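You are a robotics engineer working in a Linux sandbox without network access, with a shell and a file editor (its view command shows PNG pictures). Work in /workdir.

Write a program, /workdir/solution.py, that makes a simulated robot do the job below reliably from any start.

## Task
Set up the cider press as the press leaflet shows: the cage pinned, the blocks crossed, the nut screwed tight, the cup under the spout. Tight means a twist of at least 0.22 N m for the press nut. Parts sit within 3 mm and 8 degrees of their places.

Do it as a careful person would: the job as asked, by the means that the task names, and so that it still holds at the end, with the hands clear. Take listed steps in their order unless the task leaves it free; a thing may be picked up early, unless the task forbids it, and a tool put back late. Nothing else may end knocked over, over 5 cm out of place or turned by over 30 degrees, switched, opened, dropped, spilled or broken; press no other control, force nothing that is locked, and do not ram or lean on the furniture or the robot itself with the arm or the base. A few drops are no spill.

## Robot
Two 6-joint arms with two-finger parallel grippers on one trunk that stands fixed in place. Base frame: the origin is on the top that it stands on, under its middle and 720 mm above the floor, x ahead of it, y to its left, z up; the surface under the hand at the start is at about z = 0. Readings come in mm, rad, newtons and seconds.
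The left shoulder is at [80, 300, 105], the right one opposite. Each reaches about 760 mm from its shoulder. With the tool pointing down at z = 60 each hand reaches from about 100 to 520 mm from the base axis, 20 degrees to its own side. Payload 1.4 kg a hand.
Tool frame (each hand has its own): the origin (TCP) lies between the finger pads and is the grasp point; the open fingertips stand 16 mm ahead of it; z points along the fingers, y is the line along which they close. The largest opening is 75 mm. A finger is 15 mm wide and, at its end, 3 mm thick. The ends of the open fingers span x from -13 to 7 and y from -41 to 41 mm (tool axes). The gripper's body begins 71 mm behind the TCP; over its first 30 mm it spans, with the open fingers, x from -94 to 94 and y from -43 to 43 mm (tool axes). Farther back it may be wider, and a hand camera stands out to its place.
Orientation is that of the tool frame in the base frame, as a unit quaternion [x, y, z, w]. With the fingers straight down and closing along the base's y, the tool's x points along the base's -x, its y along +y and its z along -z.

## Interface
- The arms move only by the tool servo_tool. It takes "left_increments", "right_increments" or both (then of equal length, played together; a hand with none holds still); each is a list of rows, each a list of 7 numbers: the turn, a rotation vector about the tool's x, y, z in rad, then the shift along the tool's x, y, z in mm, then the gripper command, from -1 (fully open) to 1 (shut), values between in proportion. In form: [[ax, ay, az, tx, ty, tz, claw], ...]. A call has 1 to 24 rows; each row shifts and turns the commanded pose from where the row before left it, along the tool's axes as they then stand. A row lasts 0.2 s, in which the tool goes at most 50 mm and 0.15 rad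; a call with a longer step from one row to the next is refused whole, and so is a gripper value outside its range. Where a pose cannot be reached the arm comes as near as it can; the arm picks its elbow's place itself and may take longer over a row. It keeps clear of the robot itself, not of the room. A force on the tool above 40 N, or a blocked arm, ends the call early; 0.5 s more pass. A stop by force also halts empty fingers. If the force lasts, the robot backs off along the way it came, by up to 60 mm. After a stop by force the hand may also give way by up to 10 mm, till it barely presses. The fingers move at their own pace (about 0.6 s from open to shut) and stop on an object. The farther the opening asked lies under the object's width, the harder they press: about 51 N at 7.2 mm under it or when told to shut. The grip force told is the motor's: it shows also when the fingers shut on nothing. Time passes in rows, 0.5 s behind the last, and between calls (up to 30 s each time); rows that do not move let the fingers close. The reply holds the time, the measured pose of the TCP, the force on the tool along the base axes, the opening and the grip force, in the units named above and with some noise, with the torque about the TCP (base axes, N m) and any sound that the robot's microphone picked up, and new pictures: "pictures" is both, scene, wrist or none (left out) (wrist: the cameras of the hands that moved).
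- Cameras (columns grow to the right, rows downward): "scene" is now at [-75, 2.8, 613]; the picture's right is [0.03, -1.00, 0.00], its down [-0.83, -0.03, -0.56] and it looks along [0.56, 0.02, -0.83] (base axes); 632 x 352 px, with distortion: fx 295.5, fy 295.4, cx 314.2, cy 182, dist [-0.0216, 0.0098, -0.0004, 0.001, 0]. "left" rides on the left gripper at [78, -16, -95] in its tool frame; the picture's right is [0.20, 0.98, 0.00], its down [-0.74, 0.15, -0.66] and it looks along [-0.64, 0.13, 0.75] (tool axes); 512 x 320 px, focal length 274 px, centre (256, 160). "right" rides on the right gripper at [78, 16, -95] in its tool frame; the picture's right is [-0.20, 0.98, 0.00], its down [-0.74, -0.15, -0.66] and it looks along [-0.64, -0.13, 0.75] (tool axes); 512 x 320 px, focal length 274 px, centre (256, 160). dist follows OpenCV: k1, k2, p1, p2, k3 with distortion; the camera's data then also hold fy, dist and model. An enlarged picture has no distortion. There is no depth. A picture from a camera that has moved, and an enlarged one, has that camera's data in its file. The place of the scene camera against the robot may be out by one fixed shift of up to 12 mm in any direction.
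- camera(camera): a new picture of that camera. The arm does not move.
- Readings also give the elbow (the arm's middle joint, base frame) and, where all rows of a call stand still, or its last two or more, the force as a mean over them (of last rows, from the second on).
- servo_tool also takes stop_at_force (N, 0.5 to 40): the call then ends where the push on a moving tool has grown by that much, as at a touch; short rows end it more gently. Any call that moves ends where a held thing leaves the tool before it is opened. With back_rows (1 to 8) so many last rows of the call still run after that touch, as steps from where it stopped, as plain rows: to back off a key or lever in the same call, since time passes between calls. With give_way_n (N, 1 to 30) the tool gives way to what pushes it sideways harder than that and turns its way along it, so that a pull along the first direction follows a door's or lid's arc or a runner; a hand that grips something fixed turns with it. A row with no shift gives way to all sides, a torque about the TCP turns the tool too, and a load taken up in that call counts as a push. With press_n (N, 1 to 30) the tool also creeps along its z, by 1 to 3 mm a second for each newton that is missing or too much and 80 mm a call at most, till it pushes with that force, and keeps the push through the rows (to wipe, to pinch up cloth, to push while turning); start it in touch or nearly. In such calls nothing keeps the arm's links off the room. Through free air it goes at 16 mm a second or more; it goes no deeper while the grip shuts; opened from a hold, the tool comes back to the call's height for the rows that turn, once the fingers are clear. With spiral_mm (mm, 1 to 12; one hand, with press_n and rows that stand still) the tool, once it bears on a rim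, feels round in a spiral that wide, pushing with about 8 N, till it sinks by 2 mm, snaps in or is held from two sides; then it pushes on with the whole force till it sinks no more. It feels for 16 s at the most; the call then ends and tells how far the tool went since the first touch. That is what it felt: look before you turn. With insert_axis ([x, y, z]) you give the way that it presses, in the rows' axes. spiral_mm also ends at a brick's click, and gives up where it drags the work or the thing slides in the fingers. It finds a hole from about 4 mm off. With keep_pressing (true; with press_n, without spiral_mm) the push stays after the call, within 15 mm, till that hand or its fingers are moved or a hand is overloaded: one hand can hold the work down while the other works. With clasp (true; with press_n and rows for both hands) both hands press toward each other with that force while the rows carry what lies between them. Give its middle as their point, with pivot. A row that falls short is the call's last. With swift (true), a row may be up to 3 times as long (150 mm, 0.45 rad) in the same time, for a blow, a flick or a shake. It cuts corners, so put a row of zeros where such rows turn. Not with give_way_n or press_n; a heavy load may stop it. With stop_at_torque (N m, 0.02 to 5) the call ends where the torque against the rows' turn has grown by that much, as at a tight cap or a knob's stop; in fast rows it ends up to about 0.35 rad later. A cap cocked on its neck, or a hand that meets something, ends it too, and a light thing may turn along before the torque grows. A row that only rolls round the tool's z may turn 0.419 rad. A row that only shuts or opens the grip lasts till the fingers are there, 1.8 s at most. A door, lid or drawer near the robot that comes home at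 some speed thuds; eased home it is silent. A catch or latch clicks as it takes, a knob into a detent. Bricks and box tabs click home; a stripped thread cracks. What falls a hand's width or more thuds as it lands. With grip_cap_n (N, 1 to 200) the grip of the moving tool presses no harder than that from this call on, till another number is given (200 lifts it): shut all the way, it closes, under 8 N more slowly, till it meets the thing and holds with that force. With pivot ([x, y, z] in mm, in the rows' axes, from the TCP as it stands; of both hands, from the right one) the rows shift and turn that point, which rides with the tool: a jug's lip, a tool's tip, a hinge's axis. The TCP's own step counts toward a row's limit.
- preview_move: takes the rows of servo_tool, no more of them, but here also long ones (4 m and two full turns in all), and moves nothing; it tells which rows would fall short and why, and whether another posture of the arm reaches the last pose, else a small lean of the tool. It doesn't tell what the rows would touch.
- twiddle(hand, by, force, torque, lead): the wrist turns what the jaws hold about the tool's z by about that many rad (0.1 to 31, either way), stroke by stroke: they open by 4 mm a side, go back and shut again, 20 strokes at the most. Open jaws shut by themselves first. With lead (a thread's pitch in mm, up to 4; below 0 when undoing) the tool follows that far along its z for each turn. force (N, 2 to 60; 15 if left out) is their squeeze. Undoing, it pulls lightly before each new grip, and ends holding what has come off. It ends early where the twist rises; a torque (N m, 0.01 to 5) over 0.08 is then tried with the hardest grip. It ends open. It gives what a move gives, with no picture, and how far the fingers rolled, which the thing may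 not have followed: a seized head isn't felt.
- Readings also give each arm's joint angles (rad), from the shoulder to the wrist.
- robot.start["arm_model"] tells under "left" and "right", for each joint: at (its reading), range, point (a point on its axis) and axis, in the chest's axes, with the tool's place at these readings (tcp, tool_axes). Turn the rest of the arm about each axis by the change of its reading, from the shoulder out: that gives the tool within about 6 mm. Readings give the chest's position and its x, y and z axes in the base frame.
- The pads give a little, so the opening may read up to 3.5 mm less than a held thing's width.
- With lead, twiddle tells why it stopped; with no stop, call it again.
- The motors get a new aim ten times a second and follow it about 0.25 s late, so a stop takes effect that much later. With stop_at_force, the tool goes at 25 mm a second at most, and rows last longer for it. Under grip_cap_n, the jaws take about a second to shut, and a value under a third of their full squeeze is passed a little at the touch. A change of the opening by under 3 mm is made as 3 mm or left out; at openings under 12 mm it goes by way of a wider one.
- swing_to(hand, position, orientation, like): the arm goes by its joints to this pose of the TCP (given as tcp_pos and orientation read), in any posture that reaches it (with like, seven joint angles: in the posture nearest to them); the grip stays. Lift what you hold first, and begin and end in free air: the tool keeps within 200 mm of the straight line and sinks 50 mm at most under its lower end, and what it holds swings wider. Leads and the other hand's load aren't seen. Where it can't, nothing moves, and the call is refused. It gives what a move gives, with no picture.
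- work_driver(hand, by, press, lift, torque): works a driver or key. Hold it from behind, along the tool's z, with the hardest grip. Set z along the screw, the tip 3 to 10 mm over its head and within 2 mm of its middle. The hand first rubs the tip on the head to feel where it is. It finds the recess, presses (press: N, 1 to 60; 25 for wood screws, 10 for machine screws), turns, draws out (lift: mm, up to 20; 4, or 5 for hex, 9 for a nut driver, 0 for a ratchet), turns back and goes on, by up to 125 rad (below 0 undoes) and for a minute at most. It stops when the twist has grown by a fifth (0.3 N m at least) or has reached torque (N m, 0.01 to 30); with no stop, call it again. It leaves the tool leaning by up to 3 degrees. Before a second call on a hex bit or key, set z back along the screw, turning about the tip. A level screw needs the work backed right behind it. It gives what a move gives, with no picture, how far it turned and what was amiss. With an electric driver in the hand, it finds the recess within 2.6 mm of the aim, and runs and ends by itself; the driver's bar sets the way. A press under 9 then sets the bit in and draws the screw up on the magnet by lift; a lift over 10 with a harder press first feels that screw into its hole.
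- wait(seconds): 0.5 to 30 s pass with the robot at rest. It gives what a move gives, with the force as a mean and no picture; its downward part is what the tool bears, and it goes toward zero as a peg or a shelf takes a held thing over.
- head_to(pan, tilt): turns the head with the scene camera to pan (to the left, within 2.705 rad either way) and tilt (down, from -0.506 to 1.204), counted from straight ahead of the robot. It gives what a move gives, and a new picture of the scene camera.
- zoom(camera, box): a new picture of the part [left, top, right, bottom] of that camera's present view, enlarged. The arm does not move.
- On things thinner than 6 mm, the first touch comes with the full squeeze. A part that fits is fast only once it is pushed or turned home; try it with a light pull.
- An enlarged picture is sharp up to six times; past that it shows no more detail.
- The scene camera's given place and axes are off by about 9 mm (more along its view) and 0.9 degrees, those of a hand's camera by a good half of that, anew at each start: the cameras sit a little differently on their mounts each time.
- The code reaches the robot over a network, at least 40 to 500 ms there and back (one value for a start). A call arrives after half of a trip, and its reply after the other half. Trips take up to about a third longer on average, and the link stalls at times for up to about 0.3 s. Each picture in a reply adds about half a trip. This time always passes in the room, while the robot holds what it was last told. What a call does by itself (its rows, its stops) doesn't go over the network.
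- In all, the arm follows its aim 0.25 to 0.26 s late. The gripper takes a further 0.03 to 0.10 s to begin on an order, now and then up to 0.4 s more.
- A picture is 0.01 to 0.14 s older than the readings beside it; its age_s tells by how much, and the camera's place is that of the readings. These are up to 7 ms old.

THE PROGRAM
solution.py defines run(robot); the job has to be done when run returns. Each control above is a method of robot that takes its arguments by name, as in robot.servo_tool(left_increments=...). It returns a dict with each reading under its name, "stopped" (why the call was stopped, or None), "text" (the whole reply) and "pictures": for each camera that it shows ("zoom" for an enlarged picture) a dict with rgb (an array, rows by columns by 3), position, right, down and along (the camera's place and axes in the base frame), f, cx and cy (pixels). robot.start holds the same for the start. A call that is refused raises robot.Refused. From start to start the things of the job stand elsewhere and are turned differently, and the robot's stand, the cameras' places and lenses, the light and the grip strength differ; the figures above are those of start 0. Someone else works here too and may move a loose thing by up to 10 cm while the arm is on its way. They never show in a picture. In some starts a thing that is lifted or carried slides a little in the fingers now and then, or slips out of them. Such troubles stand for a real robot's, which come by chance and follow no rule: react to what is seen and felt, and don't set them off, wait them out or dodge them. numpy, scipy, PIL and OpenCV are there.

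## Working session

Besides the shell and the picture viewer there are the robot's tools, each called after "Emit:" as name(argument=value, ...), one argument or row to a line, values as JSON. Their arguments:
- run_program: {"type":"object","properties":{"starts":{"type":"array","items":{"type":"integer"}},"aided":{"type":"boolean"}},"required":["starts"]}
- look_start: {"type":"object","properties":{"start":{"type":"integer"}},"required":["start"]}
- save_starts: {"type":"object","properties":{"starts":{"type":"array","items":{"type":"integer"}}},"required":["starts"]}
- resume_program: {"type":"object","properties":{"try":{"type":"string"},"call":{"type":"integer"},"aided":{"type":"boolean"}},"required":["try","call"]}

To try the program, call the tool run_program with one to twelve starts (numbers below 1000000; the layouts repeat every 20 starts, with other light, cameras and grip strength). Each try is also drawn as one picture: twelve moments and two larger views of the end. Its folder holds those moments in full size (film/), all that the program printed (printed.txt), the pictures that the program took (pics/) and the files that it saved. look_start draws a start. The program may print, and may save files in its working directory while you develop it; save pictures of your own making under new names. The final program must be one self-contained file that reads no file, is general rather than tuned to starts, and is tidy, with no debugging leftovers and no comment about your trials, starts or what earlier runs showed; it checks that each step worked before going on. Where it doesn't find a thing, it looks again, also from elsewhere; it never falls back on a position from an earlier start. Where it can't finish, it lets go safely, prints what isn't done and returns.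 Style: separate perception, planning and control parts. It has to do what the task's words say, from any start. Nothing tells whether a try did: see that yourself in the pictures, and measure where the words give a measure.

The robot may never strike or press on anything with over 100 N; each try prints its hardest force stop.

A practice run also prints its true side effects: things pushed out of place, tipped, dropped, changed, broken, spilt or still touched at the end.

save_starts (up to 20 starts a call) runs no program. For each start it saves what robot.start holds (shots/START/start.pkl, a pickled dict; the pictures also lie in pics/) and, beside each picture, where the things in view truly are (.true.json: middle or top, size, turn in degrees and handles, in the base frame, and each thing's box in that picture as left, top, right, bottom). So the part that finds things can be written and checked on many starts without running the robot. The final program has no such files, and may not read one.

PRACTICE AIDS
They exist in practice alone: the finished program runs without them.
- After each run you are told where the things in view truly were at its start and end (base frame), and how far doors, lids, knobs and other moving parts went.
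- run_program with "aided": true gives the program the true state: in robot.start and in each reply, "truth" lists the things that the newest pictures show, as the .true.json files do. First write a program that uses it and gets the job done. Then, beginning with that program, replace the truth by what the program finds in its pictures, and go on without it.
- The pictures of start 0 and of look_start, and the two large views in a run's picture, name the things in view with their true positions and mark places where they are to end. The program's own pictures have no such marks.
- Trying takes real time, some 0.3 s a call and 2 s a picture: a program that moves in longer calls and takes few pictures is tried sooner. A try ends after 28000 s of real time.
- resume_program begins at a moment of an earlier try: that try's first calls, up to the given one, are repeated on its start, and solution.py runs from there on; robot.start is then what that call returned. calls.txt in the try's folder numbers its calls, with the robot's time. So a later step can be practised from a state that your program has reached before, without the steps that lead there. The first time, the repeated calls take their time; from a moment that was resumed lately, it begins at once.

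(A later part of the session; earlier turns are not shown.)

View /workdir/tmp/m.png

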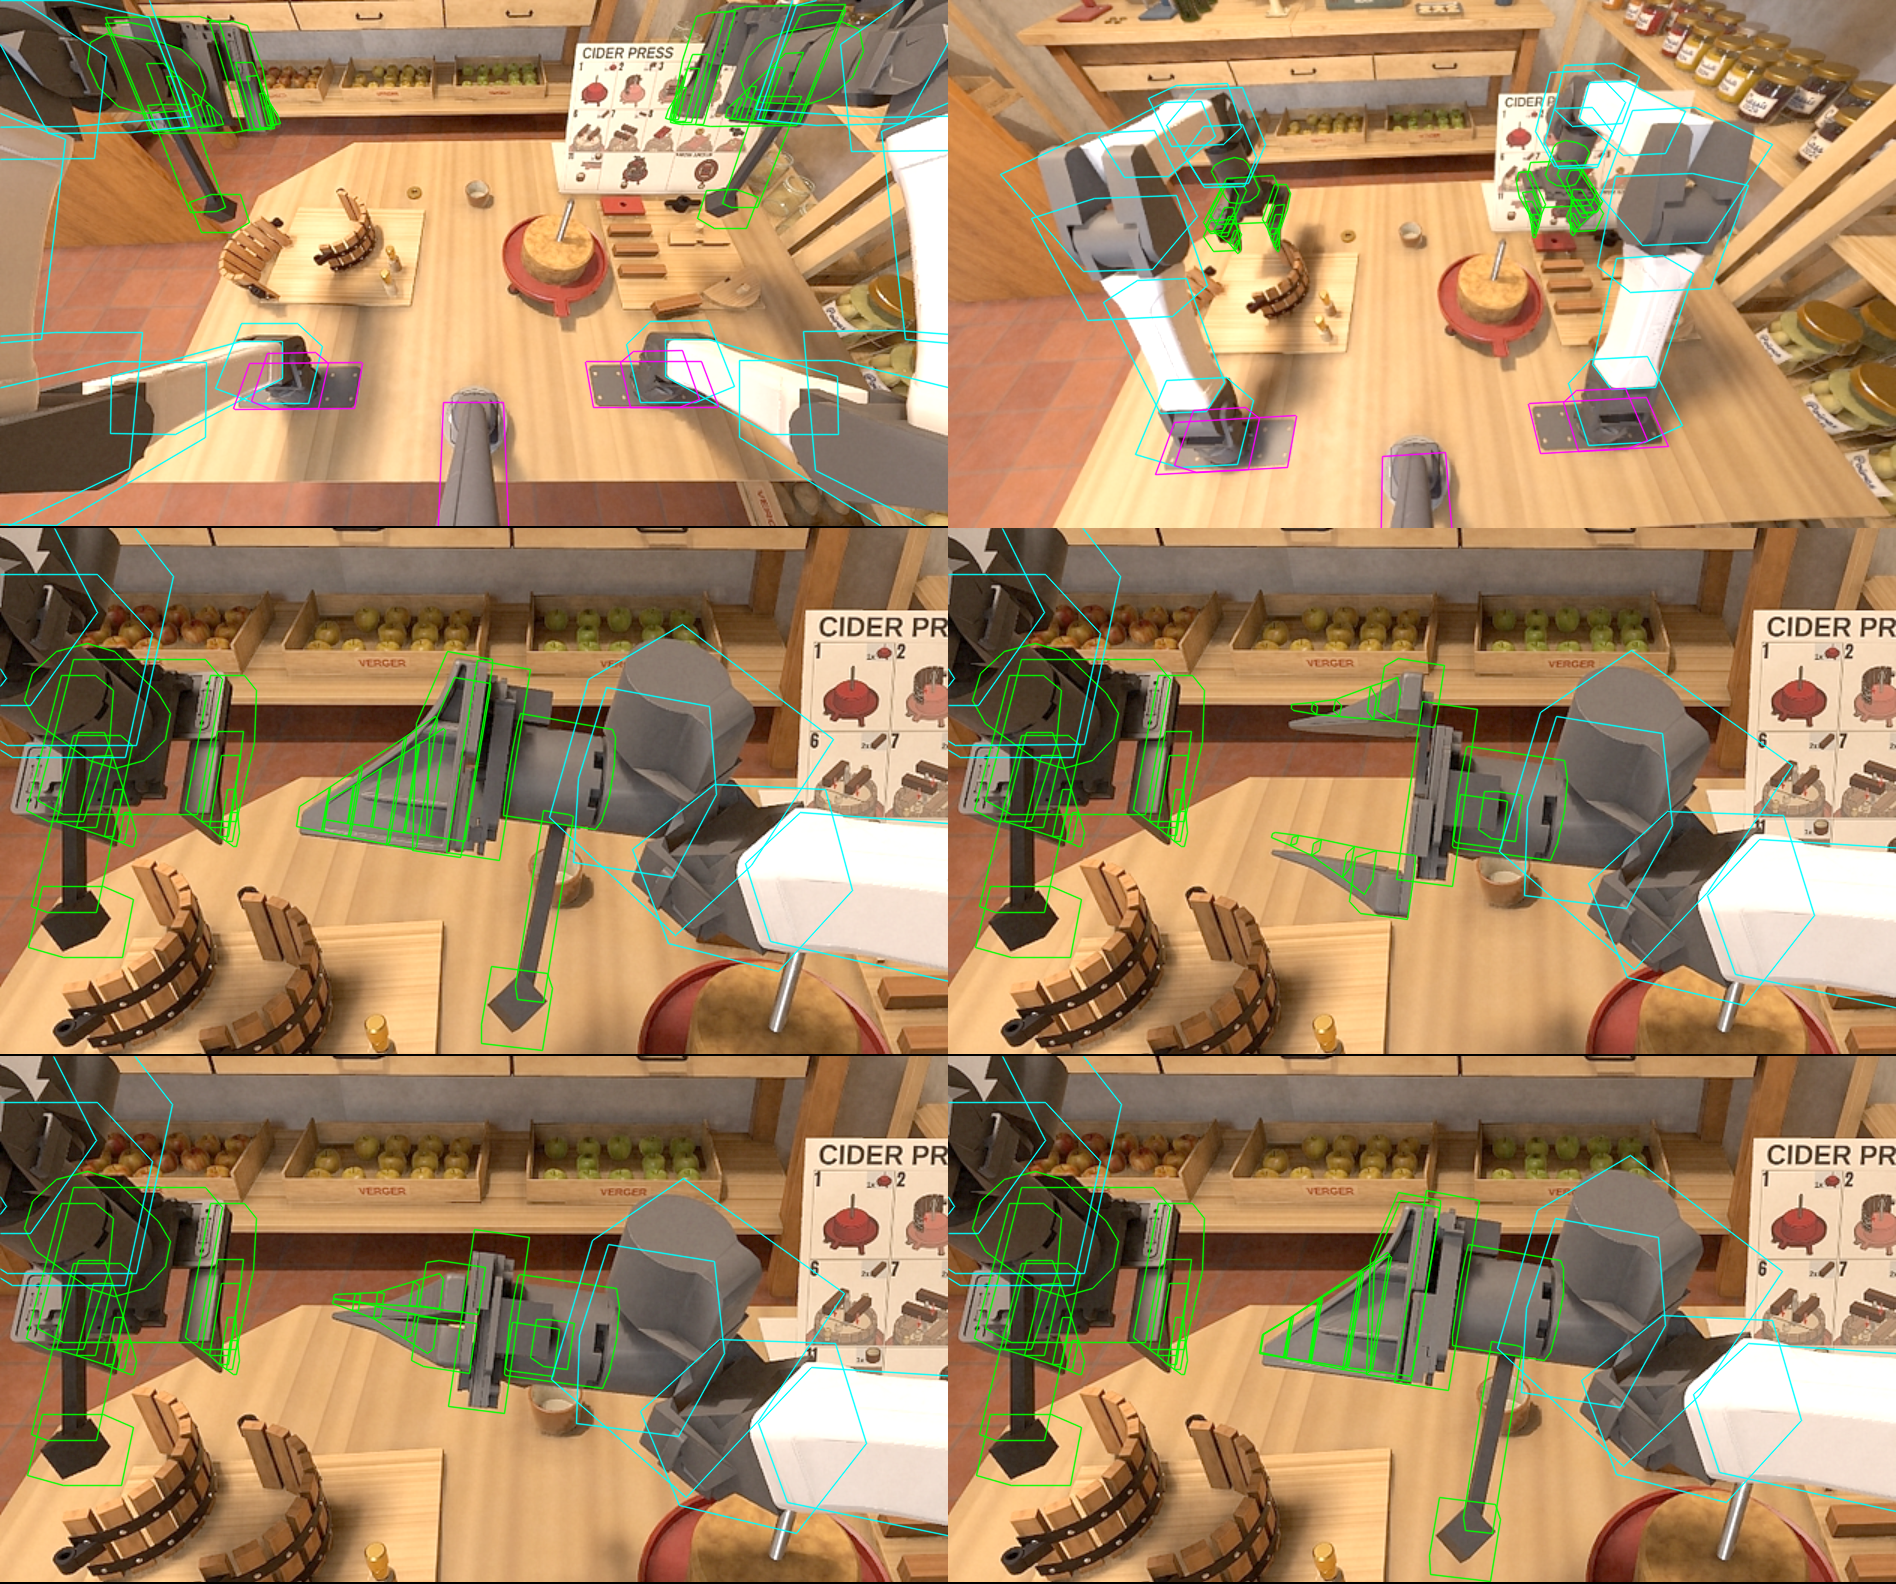

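```bash
cd /workdir; ls; ls src dev tmp | head -100; wc -l src/*.py dev/*.py
```

```text
dev
old
pics
runs
shots
solution.py
src
start0
tmp
dev:
armfit.py
armfit2.py
cal2.py
cal3.py
cal4.py
common.py
dims.py
explore.py
fing.py
ident.py
kin.py
lag.py
lag2.py
lag3.py
mont.py
ov.py

src:
a_geometry.py
b_shapes.py
c_vision.py

tmp:
a.png
all0.png
all18.png
all9.png
arm.pkl
b.png
c.png
cal2.pkl
cal3.pkl
d.png
exp7.py
fing.pkl
la_0.png
la_1.png
layouts.txt
m.png
m2.png
main.py
press.pkl
set.pkl
t.py
  164 src/a_geometry.py
  357 src/b_shapes.py
  235 src/c_vision.py
   13 dev/armfit.py
   39 dev/armfit2.py
   50 dev/cal2.py
   19 dev/cal3.py
   12 dev/cal4.py
   14 dev/common.py
  169 dev/dims.py
   67 dev/explore.py
   50 dev/fing.py
    2 dev/ident.py
   66 dev/kin.py
   20 dev/lag.py
   13 dev/lag2.py
   14 dev/lag3.py
   14 dev/mont.py
   20 dev/ov.py
 1338 total
```

```bash
cd /workdir; cat src/a_geometry.py; cat src/b_shapes.py
```

```text
"""Sets up the cider press as its leaflet shows.

The file has these parts: geometry, shapes, perception, planning, control and the job itself.
Lengths are in mm and angles in rad. A pose is a 4 x 4 matrix; a twist is (shift, turn).
"""
import functools
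import itertools
import math

import cv2
import numpy as np
from scipy.spatial import ConvexHull
from scipy.spatial.transform import Rotation

# ======================================================================================
# Geometry and arm kinematics
# ======================================================================================

SIDE = {"left": 1, "right": -1}
JOINT_LOW = np.array([-2.583, -1.535, 0.035, -1.535, 0.035, -2.059])
JOINT_HIGH = np.array([3.019, 2.059, 3.054, 1.535, 3.106, 2.059])
UPPER_ARM, FOREARM, FOREARM_BEND, WRIST = 264.0, 252.24, 0.2402, 74.0
TCP_FROM_WRIST = np.array([44.0, 0.0, 166.2])
UP = np.array([0.0, 0.0, 1.0])


def rot(vector):
    return cv2.Rodrigues(np.array(vector, float))[0]


def rotvec(R):
    return Rotation.from_matrix(R).as_rotvec()


def rx(a):
    c, s = math.cos(a), math.sin(a)
    return np.array([[1, 0, 0], [0, c, -s], [0, s, c]])


def ry(a):
    c, s = math.cos(a), math.sin(a)
    return np.array([[c, 0, s], [0, 1, 0], [-s, 0, c]])


def rz(a):
    c, s = math.cos(a), math.sin(a)
    return np.array([[c, -s, 0], [s, c, 0], [0, 0, 1]])


def pose(p=(0, 0, 0), R=None):
    T = np.eye(4)
    T[:3, 3] = p
    if R is not None:
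        T[:3, :3] = R
    return T


def inv(T):
    return pose(-T[:3, :3].T @ T[:3, 3], T[:3, :3].T)


def apply(T, points):
    return np.asarray(points, float) @ T[:3, :3].T + T[:3, 3]


def unit(v):
    v = np.asarray(v, float)
    return v / (np.linalg.norm(v, axis=-1, keepdims=True) + 1e-12)


def norm(v):
    return float(np.linalg.norm(v))


def skew(v):
    return np.array([[0, -v[2], v[1]], [v[2], 0, -v[0]], [-v[1], v[0], 0]])


def wrap(a):
    return (a + np.pi) % (2 * np.pi) - np.pi


def moved(T, twist):
    """The pose after a twist in its own axes."""
    return T @ pose(twist[:3], rot(twist[3:]))


def twist_between(A, B):
    D = inv(A) @ B
    return np.concatenate([D[:3, 3], rotvec(D[:3, :3])])


def shifted(T, shift):
    """The pose after a shift along the base axes."""
    return pose(T[:3, 3] + shift, T[:3, :3])


def adjoint(T):
    """Takes a twist in the axes of T to one about the origin of T's parent frame."""
    A = np.zeros((6, 6))
    A[:3, :3] = A[3:, 3:] = T[:3, :3]
    A[:3, 3:] = skew(T[:3, 3]) @ T[:3, :3]
    return A


def heading(T):
    return math.atan2(T[1, 0], T[0, 0])


def tilt(T):
    return math.acos(np.clip(T[2, 2], -1, 1))


def tool_pose(p, yaw=0.0, lean=0.0):
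    """Fingers down, leaning by `lean` toward the heading `yaw`; the camera is on the near side."""
    return pose(p, rz(yaw) @ ry(np.pi - lean))


def link_frames(hand, q):
    """The frames of the six joints and of the tool."""
    s = SIDE[hand]
    frames = [pose([60, 300 * s, 105], rz(-s * q[0]))]
    for p, R in (([20, 0, 0], ry(q[1])), ([0, 0, UPPER_ARM], ry(q[2])), ([-60, 0, 245], ry(q[3])),
                 ([0, 0, WRIST], rx(-s * (q[4] - np.pi / 2))), ([0, 0, 0], rz(-s * q[5])), (TCP_FROM_WRIST, None)):
        frames.append(frames[-1] @ pose(p, R))
    return frames


def joint_twists(hand, frames):
    """6 x 6: the twist about the base origin that each joint gives per rad."""
    s = SIDE[hand]
    axes = np.array([F[:3, k] * sign for F, k, sign in zip(frames, (2, 1, 1, 1, 0, 2), (-s, 1, 1, 1, -s, -s))])
    return np.vstack([np.cross([F[:3, 3] for F in frames[:6]], axes).T, axes.T])


def forward(hand, q):
    return link_frames(hand, q)[-1]


def inverse(hand, T):
    """The joint angles (elbow up) for a tool pose, or None beyond the arm's length."""
    s = SIDE[hand]
    wrist = T[:3, 3] - T[:3, :3] @ TCP_FROM_WRIST - [60, 300 * s, 105]
    swing = math.atan2(wrist[1], wrist[0])
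    R = rz(-swing) @ T[:3, :3]
    pitch = math.atan2(R[0, 2], R[2, 2])
    pitch += 2 * np.pi * (pitch < -1)
    out = math.hypot(wrist[0], wrist[1]) - 20 - WRIST * math.sin(pitch)
    high = wrist[2] - WRIST * math.cos(pitch)
    cosine = (out ** 2 + high ** 2 - UPPER_ARM ** 2 - FOREARM ** 2) / (2 * UPPER_ARM * FOREARM)
    if abs(cosine) > 1:
        return None
    bend = math.acos(cosine)
    shoulder = math.atan2(out, high) - math.atan2(FOREARM * math.sin(bend), UPPER_ARM + FOREARM * cosine)
    elbow = bend + FOREARM_BEND
    return np.array([-s * swing, shoulder, elbow, pitch - shoulder - elbow,
                     np.pi / 2 + s * math.asin(max(-1, min(1, R[1, 2]))), -s * math.atan2(R[1, 0], R[1, 1])])


def joint_room(q):
    """How far a posture is from the joints' ends and from the stretched arm."""
    if q is None:
        return -1.0
    return min((q - JOINT_LOW).min(), (JOINT_HIGH - q).min(), q[2] - FOREARM_BEND - 0.25)


# ======================================================================================
# Shapes: the edges that a camera sees of a thing, and the convex solids that it fills
# ======================================================================================

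PLAIN, DARK, RED = 0, 1, 2  # how a face differs from what lies behind its outline


class Solids:
    """Convex solids as arrays of corners and of face planes; each has a ball round it and a wanted slack."""

    def __init__(self, corners, planes, centres, radii, slack):
        self.corners, self.planes, self.centres, self.radii, self.slack = corners, planes, centres, radii, slack

    @staticmethod
    def padded(arrays, axis):
        size = max(a.shape[axis] for a in arrays)
        return [np.take(a, np.arange(size) % a.shape[axis], axis) for a in arrays]

    @staticmethod
    def around(clouds, slack):
        planes = [np.unique(ConvexHull(c).equations.round(4), axis=0) for c in clouds]
        centres = np.array([(c.min(0) + c.max(0)) / 2 for c in clouds])
        radii = np.array([np.linalg.norm(c - m, axis=1).max() for c, m in zip(clouds, centres)])
        return Solids(np.array(Solids.padded(clouds, 0)), np.array(Solids.padded(planes, 0)), centres, radii,
                      np.array(slack, float))

    @staticmethod
    def joined(parts):
        return Solids(np.vstack(Solids.padded([p.corners for p in parts], 1)),
                      np.vstack(Solids.padded([p.planes for p in parts], 1)), np.vstack([p.centres for p in parts]),
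                      np.hstack([p.radii for p in parts]), np.hstack([p.slack for p in parts]))

    def at(self, T):
        return Solids(apply(T, self.corners), self.planes @ inv(T), apply(T, self.centres), self.radii, self.slack)

    def gap_to(self, other, most=30.0):
        """A lower bound of the free distance between the two sets, less their slack; `most` at the most."""
        slack = self.slack[:, None] + other.slack
        apart = np.linalg.norm(self.centres[:, None] - other.centres, axis=-1) - self.radii[:, None] - other.radii
        i, k = np.nonzero(apart - slack < most)
        mine, theirs = self.planes[i], other.planes[k]
        gaps = ((theirs[..., :3] @ self.corners[i].transpose(0, 2, 1)).min(2) + theirs[..., 3]).max(1) - slack[i, k]
        near = gaps < most
        back = (mine[near, :, :3] @ other.corners[k[near]].transpose(0, 2, 1)).min(2) + mine[near, :, 3]
        return np.maximum(gaps[near], back.max(1) - slack[i, k][near]).min(initial=most)

    def hide(self, points, eye_at, margin=0.0):
        """Which points these solids, grown by the margin, hide from the eye."""
        rays = points - eye_at
        along = rays @ (self.centres - eye_at).T
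        length = (rays ** 2).sum(1)[:, None]
        share = np.clip(along / length, 0, 1)
        miss = ((self.centres - eye_at) ** 2).sum(1) - 2 * share * along + share ** 2 * length
        ray, solid = np.nonzero(miss < (self.radii + max(margin, 0)) ** 2)
        height = (self.planes[..., :3] @ eye_at + self.planes[..., 3] - margin)[solid]
        rate = (self.planes[solid, :, :3] @ rays[ray, :, None])[..., 0]
        cut = -height / np.where(abs(rate) < 1e-9, 1e-9, rate)
        enter, leave = np.where(rate < 0, cut, 0).max(1), np.where(rate >= 0, cut, 1).min(1)
        result = np.zeros(len(points), bool)
        result[ray[np.maximum(enter, 0) < np.minimum(leave, 1)]] = True
        return result


class Shape:
    def __init__(self):
        self.rows, self.clouds, self.slack = [], [], []

    def edge(self, a, b, n1, n2, weight=1.0, look=PLAIN, smooth=False):
        """An edge between faces with these normals. A smooth one shows only as an outline."""
        self.rows.append([*a, *b, *unit(n1), *unit(n2), weight, look, smooth])

    def solid(self, corners, slack=0.0):
        self.clouds.append(np.array(corners, float))
        self.slack.append(slack)

    def brick(self, xs, ys, zs, slack=0.0):
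        self.solid(list(itertools.product(xs, ys, zs)), slack)

    def cylinder(self, r, z0, z1, at=(0, 0), r1=None, slack=0.0):
        sides = 16 if r > 40 else 10
        self.solid([[at[0] + radius * math.cos(a), at[1] + radius * math.sin(a), z]
                    for a in np.arange(sides) * 2 * np.pi / sides for radius, z in ((r, z0), (r1 or r, z1))], slack)

    def prism(self, outline, z0, z1, at=np.eye(4), weights=(0.3, 1, 1), look=PLAIN, bevel=0.0, solid=True, skip=()):
        """An anticlockwise outline drawn up from z0 to z1; weights are for foot, upright and top edges."""
        P = np.array([[x, y, 0.0] for x, y in outline])
        sides = unit(np.cross(np.roll(P, -1, 0) - P, UP))

        def add(a, b, n1, n2, weight, smooth=False):
            inward = -bevel * (n1 + n2) * (not smooth)
            if weight:
                self.edge(*apply(at, [a + inward, b + inward]), at[:3, :3] @ n1, at[:3, :3] @ n2, weight, look, smooth)

        for i in set(range(len(P))) - set(skip):
            a, b = P[i], P[(i + 1) % len(P)]
            add(a + z0 * UP, b + z0 * UP, sides[i], -UP, weights[0])
            add(a + z0 * UP, a + z1 * UP, sides[i - 1], sides[i], weights[1], sides[i - 1] @ sides[i] > 0.9)
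            add(a + z1 * UP, b + z1 * UP, sides[i], UP, weights[2])
        if solid:
            self.solid(apply(at, np.vstack([P + z0 * UP, P + z1 * UP])))

    def box(self, x0, x1, y0, y1, z0, z1, **style):
        self.prism([(x0, y0), (x1, y0), (x1, y1), (x0, y1)], z0, z1, **style)

    def lathe(self, profile, at=(0, 0), look=PLAIN, arc=(0, 2 * np.pi), steps=32, outline=1.0):
        """The edges of a turned body. The profile (radius, z, weight of that rim) runs out, up and in again."""
        P = np.array(profile, float)
        angles = np.linspace(*arc, steps + 1)
        along = np.diff(P[:, :2], axis=0)
        normals = unit(np.stack([along[:, 1], -along[:, 0]], 1))
        half = (angles[1] - angles[0]) / 2

        def turned(r, z, a):
            return np.array([r * math.cos(a), r * math.sin(a), z])

        centre = np.array([*at, 0.0])
        for a, b in zip(angles, angles[1:]):
            for i, (r, z, weight) in enumerate(P):
                if 0 < i < len(P) - 1 and weight:
                    mean = r * (1 + half ** 2 / 3)
                    self.edge(centre + turned(mean, z, a), centre + turned(mean, z, b),
                              turned(*normals[i - 1], a + half), turned(*normals[i], a + half), weight, look)
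                if i < len(P) - 1 and outline and normals[i, 0] > 0.6 and abs(along[i, 1]) > 3.5:
                    self.edge(centre + turned(r, z, a), centre + turned(*P[i + 1, :2], a),
                              turned(*normals[i], a - half), turned(*normals[i], a + half), outline, look, True)

    def finish(self):
        self.rows = rows = np.array(self.rows, float).reshape(-1, 15)
        self.a, self.b, self.n1, self.n2 = (rows[:, i:i + 3] for i in (0, 3, 6, 9))
        self.weight, self.look, self.smooth = rows[:, 12], rows[:, 13].astype(int), rows[:, 14] > 0
        self.solids = Solids.around(self.clouds, self.slack)
        every = np.vstack(self.clouds)
        self.hull = every[ConvexHull(every).vertices]
        self.centre = (every.min(0) + every.max(0)) / 2
        self.radius = np.linalg.norm(every - self.centre, axis=1).max()
        return self


class Group:
    """Several shapes, each at its pose, taken as one."""

    def __init__(self, members):
        self.a, self.b = (np.vstack([apply(T, getattr(s, end)) for s, T in members]) for end in "ab")
        self.n1, self.n2 = (np.vstack([getattr(s, n) @ T[:3, :3].T for s, T in members]) for n in ("n1", "n2"))
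        self.weight, self.look, self.smooth = (np.hstack([getattr(s, name) for s, _ in members])
                                               for name in ("weight", "look", "smooth"))
        self.solids = Solids.joined([s.solids.at(T) for s, T in members])


FLOOR, POMACE, SPINDLE_TOP = 50.5, 108.2, 209.0
EYE_X, EYE_TOP, PIN_SHAFT, KNOB_Y = 86.8, 72.3, 39.1, 34.0
BOARD_TOP, TIP = 10.0, 16.0


def press_shape():
    """The spindle is the z axis and the spout points along -x."""
    s = Shape()
    s.lathe([(0, 45, 0), (99.9, 45, 0.7), (101, 60.35, 0.7), (99.35, 63.1, 0.6), (95.9, 60.8, 0.5), (95.2, FLOOR, 0),
             (0, FLOOR, 0)], look=RED, arc=(-3.017, 3.017), steps=40)
    s.cylinder(98, 0, 50, r1=99)
    for a in np.radians(np.arange(-150, 151, 30)):
        s.solid([[r * math.cos(a + b), r * math.sin(a + b), z]
                 for b in (-0.25, 0.25) for r in (99.5, 101) for z in (50, 60.5)], slack=2)
    s.lathe([(90, FLOOR, 0), (63.2, FLOOR, 0.7), (63.2, 104, 1), (59.1, POMACE, 0.5), (0, POMACE, 0)], steps=40)
    s.cylinder(63.2, FLOOR, 104)
    s.cylinder(63.2, 104, POMACE, r1=59.1)
    s.lathe([(0, POMACE, 0), (5.6, POMACE, 0), (5.6, 203, 0), (3.85, SPINDLE_TOP, 1), (0, SPINDLE_TOP, 0)], steps=24)
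    s.cylinder(5.6, POMACE, 203, slack=1)
    s.cylinder(5.6, 203, SPINDLE_TOP, r1=3.85, slack=2)
    for y in (9.1, -12):
        s.box(-125, -101, y, y + 2.9, 45.2, 58.5, look=RED, weights=(1, 1, 1), skip=(1,))
    s.box(-125, -101, -9.1, 9.1, 45.2, FLOOR, look=RED, weights=(1, 0, 1), skip=(0, 1, 2))
    return s.finish()


def half_shape(eye_foot, eye_top):
    """The cage's axis is the z axis, the staves stand at y > 0 and the eyes lie on the x axis."""
    s = Shape()
    for a in np.radians(np.arange(10, 180, 20)):
        s.box(65.25, 75.27, -9.84, 9.84, 0, 85, at=pose(R=rz(a)), weights=(0.3, 0.6, 1), bevel=0.3)
    angles = np.linspace(0.02, np.pi - 0.02, 19)
    rim = np.column_stack([np.cos(angles), np.sin(angles), 0 * angles])
    for foot, top in ((10, 23.5), (50, 63.6)):
        for a, b in zip(rim, rim[1:]):
            s.edge(76.7 * a + foot * UP, 76.7 * b + foot * UP, a + b, -UP, 1, DARK, True)
            s.edge(75.2 * a + top * UP, 75.2 * b + top * UP, a + b, 0.02 * UP - a - b, 1, DARK, True)
        for a in np.radians(np.arange(20, 170, 20)):
            s.solid([[r * math.cos(a + b), r * math.sin(a + b), z]
                     for b in (-0.175, 0.175) for r in (75.5, 77.2) for z in (foot, top)])
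    for side in (1, -1):
        s.lathe([(0, eye_foot, 0), (8.14, eye_foot, 1), (8.14, eye_top, 1), (5.05, eye_top, 0.5), (4, eye_top - 1.5, 0)],
                at=(side * EYE_X, 0), look=DARK, steps=20)
        s.cylinder(8.14, eye_foot, eye_top, (side * EYE_X, 0))
        s.solid([[side * x, y, z] for x, y in ((77, 4), (74, 21), (92, 7), (85, 3)) for z in (eye_foot, eye_top)])
    return s.finish()


def pin_shape():
    s = Shape()
    s.lathe([(0, 53.3, 0), (8.5, 53.3, 1), (8.5, 68.45, 1), (7, 70, 1), (0, 70, 0)], steps=20)
    s.lathe([(0, PIN_SHAFT, 0), (6.65, PIN_SHAFT, 1), (6.65, 53.3, 0), (0, 53.3, 0)], steps=20)
    s.lathe([(0, 0, 0), (2, 0, 0.7), (3.16, 2.5, 0), (3.16, PIN_SHAFT, 0), (0, PIN_SHAFT, 0)], steps=20)
    s.cylinder(8.5, 53.3, 69.3)
    s.cylinder(6.65, PIN_SHAFT, 53.3)
    s.cylinder(3.16, 0, PIN_SHAFT, r1=3.2)
    return s.finish()


def lid_shape():
    """The straight side runs along the x axis; the knob stands at y > 0."""
    s = Shape()
    arc = [(62.46 * math.cos(a), 62.46 * math.sin(a)) for a in np.linspace(0.0152, np.pi - 0.0152, 21)]
    notch = [(-7.9, 0.95), (-7.9, 7.9), (7.9, 7.9), (7.9, 0.95)]
    s.prism(arc + notch, 0, 11.1, weights=(0.5, 1, 1), solid=False)
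    for piece in (arc[:10] + notch[3:], arc[11:] + notch[:1], arc[9:12] + notch[1:3]):
        s.solid([[x, y, z] for x, y in piece for z in (0, 11.1)])
    s.lathe([(20, 11.1, 0), (7.45, 11.1, 0.7), (7.45, 28.6, 1), (6.34, 31, 0.6), (0, 31, 0)], at=(0, KNOB_Y), steps=20)
    s.cylinder(7.45, 11.1, 29.2, (0, KNOB_Y))
    return s.finish()


def block_shape():
    s = Shape()
    s.box(-44, 44, -11, 11, 0, 22, weights=(0.5, 1, 1), bevel=0.3)
    return s.finish()


def plate_shape():
    s = Shape()
    s.box(-45, 45, -24, 24, 0, 12, weights=(0.7, 1, 1), bevel=0.3, look=RED)
    s.lathe([(20, 12, 0), (7, 12, 1), (7, 0, 0)], steps=20)
    return s.finish()


def washer_shape():
    s = Shape()
    s.lathe([(0, 0.4, 0), (17.44, 0.4, 0.6), (17.44, 9.7, 1), (7.3, 9.7, 1), (7.3, 0, 0)], steps=24)
    s.cylinder(17.6, 0, 10)
    return s.finish()


def nut_shape():
    """The wings lie along the x axis."""
    s = Shape()
    s.lathe([(0, 0.4, 0), (15.44, 0.4, 0.6), (15.44, 25.1, 1), (6, 25.1, 0.7), (6, 0, 0)], steps=24, look=DARK)
    s.cylinder(15.6, 0, 25.5)
    for a in (0, np.pi):
        s.box(15, 40, -4.8, 4.8, 11.25, 22.3, at=pose(R=rz(a)), weights=(1, 1, 1), look=DARK, bevel=0.3, skip=(3,))
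    return s.finish()


def cup_shape(foot=24.5, belly=26.6):
    s = Shape()
    s.lathe([(0, 0.2, 0), (foot, 0.2, 0.3), (belly, 3.4, 0.6), (27.9, 38, 1), (25.15, 38, 1), (24, 4, 0)], steps=24)
    s.cylinder(belly - 1, 1.5, 38, r1=27.9, slack=1)
    return s.finish()


def cage_board_shape():
    s = Shape()
    s.box(-124.5, 124.5, -149.5, 149.5, 0, BOARD_TOP, weights=(0.5, 0, 1))
    for at in PIN_HOLDERS:
        s.lathe([(20, BOARD_TOP, 0), (10.9, BOARD_TOP, 0.5), (10.9, 43.1, 1), (5, 44, 0)], at=at, steps=16)
        s.cylinder(10.9, BOARD_TOP, 43.5, at)
    return s.finish()


def block_board_shape():
    s = Shape()
    s.box(-139.5, 139.5, -134.5, 134.5, 0, BOARD_TOP, weights=(0.5, 0, 1))
    for y in (54.5, 114.5):
        s.box(83, 138.4, y - 3.8, y + 3.8, BOARD_TOP, 17, weights=(0.5, 0, 1))
    return s.finish()


def leaflet_shape():
    s = Shape()
    s.box(0, 1.5, -211, 211, 0, 302.5, at=pose([-96, 0, 3.6], ry(0.527)), weights=(1, 1, 1), solid=False)
    s.box(-94, 97.6, -211, 211, 0, 1.5, weights=(0, 0, 1))
    s.solid([[x, y, z] for x, z in ((-96, 3.6), (56, 265), (58, 263), (50, 3.6)) for y in (-211, 211)], slack=4)
    return s.finish()


def finger_shape(side):
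    """In tool axes, with the gripper shut. The sections are z, front x, inner y, outer y and back x."""
    s = Shape()
    sections = [(TIP, 6.7, 0.27, 2.83, -4), (2.4, 7.1, 0.17, 5.04, -16.1), (-11.8, 7.25, 1.05, 7.53, -29.1),
                (-32, 7.5, 2.28, 15.8, -47.5), (-46, 7.4, 3.1, 21.8, -60.1)]
    rings = [np.array([[front, side * inner, z], [front, side * outer, z], [back, side * outer, z], [back, side * inner, z]])
             for z, front, inner, outer, back in sections]
    for n, (A, B) in enumerate(zip(rings, rings[1:])):
        faces = [side * np.cross(B[k] - A[(k + 1) % 4], B[(k + 1) % 4] - A[k]) for k in range(4)]
        for k in range(4):
            s.edge(A[k], B[k], faces[k - 1], faces[k], 1, DARK, True)
            if n == 0:
                s.edge(A[k], A[(k + 1) % 4], faces[k], UP, 2, DARK, True)
        s.solid(np.vstack([A, B]), slack=(0, 0.5, 1.5, 2)[n])
    s.solid([[x, side * y, z] for x, z in ((7.5, -46), (7.5, -70), (-93, -70), (-93, -47), (-55, -38))
             for y in (3, 27)], slack=3)
    return s.finish()


def palm_solids(hand):
    """In tool axes: the finger rails, the motor, and the camera on its stalk."""
    s = Shape()
    s.brick((-94, 8), (-45, 45), (-62, -90), slack=3)
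    s.cylinder(30, -145, -90, (-44, 0), slack=4)
    s.brick((-20, 85), sorted((6 * SIDE[hand], -22 * SIDE[hand])), (-113, -128), slack=5)
    s.brick((74, 108), sorted((SIDE[hand], -33 * SIDE[hand])), (-97, -130), slack=5)
    return s.finish().solids


def link_solids():
    """The solids that ride with each of the first five joints, in that joint's frame."""
    links = [Shape() for _ in range(5)]
    links[0].brick((-38, 55), (-42, 42), (-60, 36), slack=5)
    links[1].brick((-26, 26), (-30, 30), (30, 200), slack=8)
    links[1].brick((-36, 36), (-46, 46), (185, 300), slack=8)
    links[2].brick((-88, 20), (-36, 36), (-30, 75), slack=8)
    links[2].brick((-84, -36), (-26, 26), (75, 210), slack=8)
    links[2].brick((-92, -28), (-38, 38), (200, 277), slack=8)
    links[3].brick((-85, 34), (-38, 38), (0, 104), slack=6)
    links[4].brick((-42, 42), (-33, 33), (-32, 30), slack=6)
    return [s.finish().solids for s in links]


def stand_solids():
    """The feet of both arms and the column of the head."""
    s = Shape()
    for y in (300, -300):
        s.brick((22, 98), (y - 101, y + 101), (0, 5), slack=2)
        s.brick((22, 98), (y - 40, y + 40), (0, 60), slack=4)
    s.brick((-150, 20), (-45, 45), (0, 60), slack=10)
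    s.brick((-170, -20), (-60, 60), (0, 680), slack=10)
    return s.finish().solids


PIN_HOLDERS = ((-94.5, -109.5), (-39.5, -109.5))
FINGERS = {side: finger_shape(side) for side in (1, -1)}
PALMS = {hand: palm_solids(hand) for hand in SIDE}
LINKS = link_solids()
STAND = stand_solids()


def fingers_shape(gap):
    return Group([(FINGERS[side], pose([0, side * gap / 2, 0])) for side in (1, -1)])


@functools.lru_cache(64)
def gripper_solids(hand, gap):
    return Solids.joined([fingers_shape(gap).solids, PALMS[hand]])


def arm_solids(hand, q):
    return Solids.joined([link.at(F) for link, F in zip(LINKS, link_frames(hand, q))])
```

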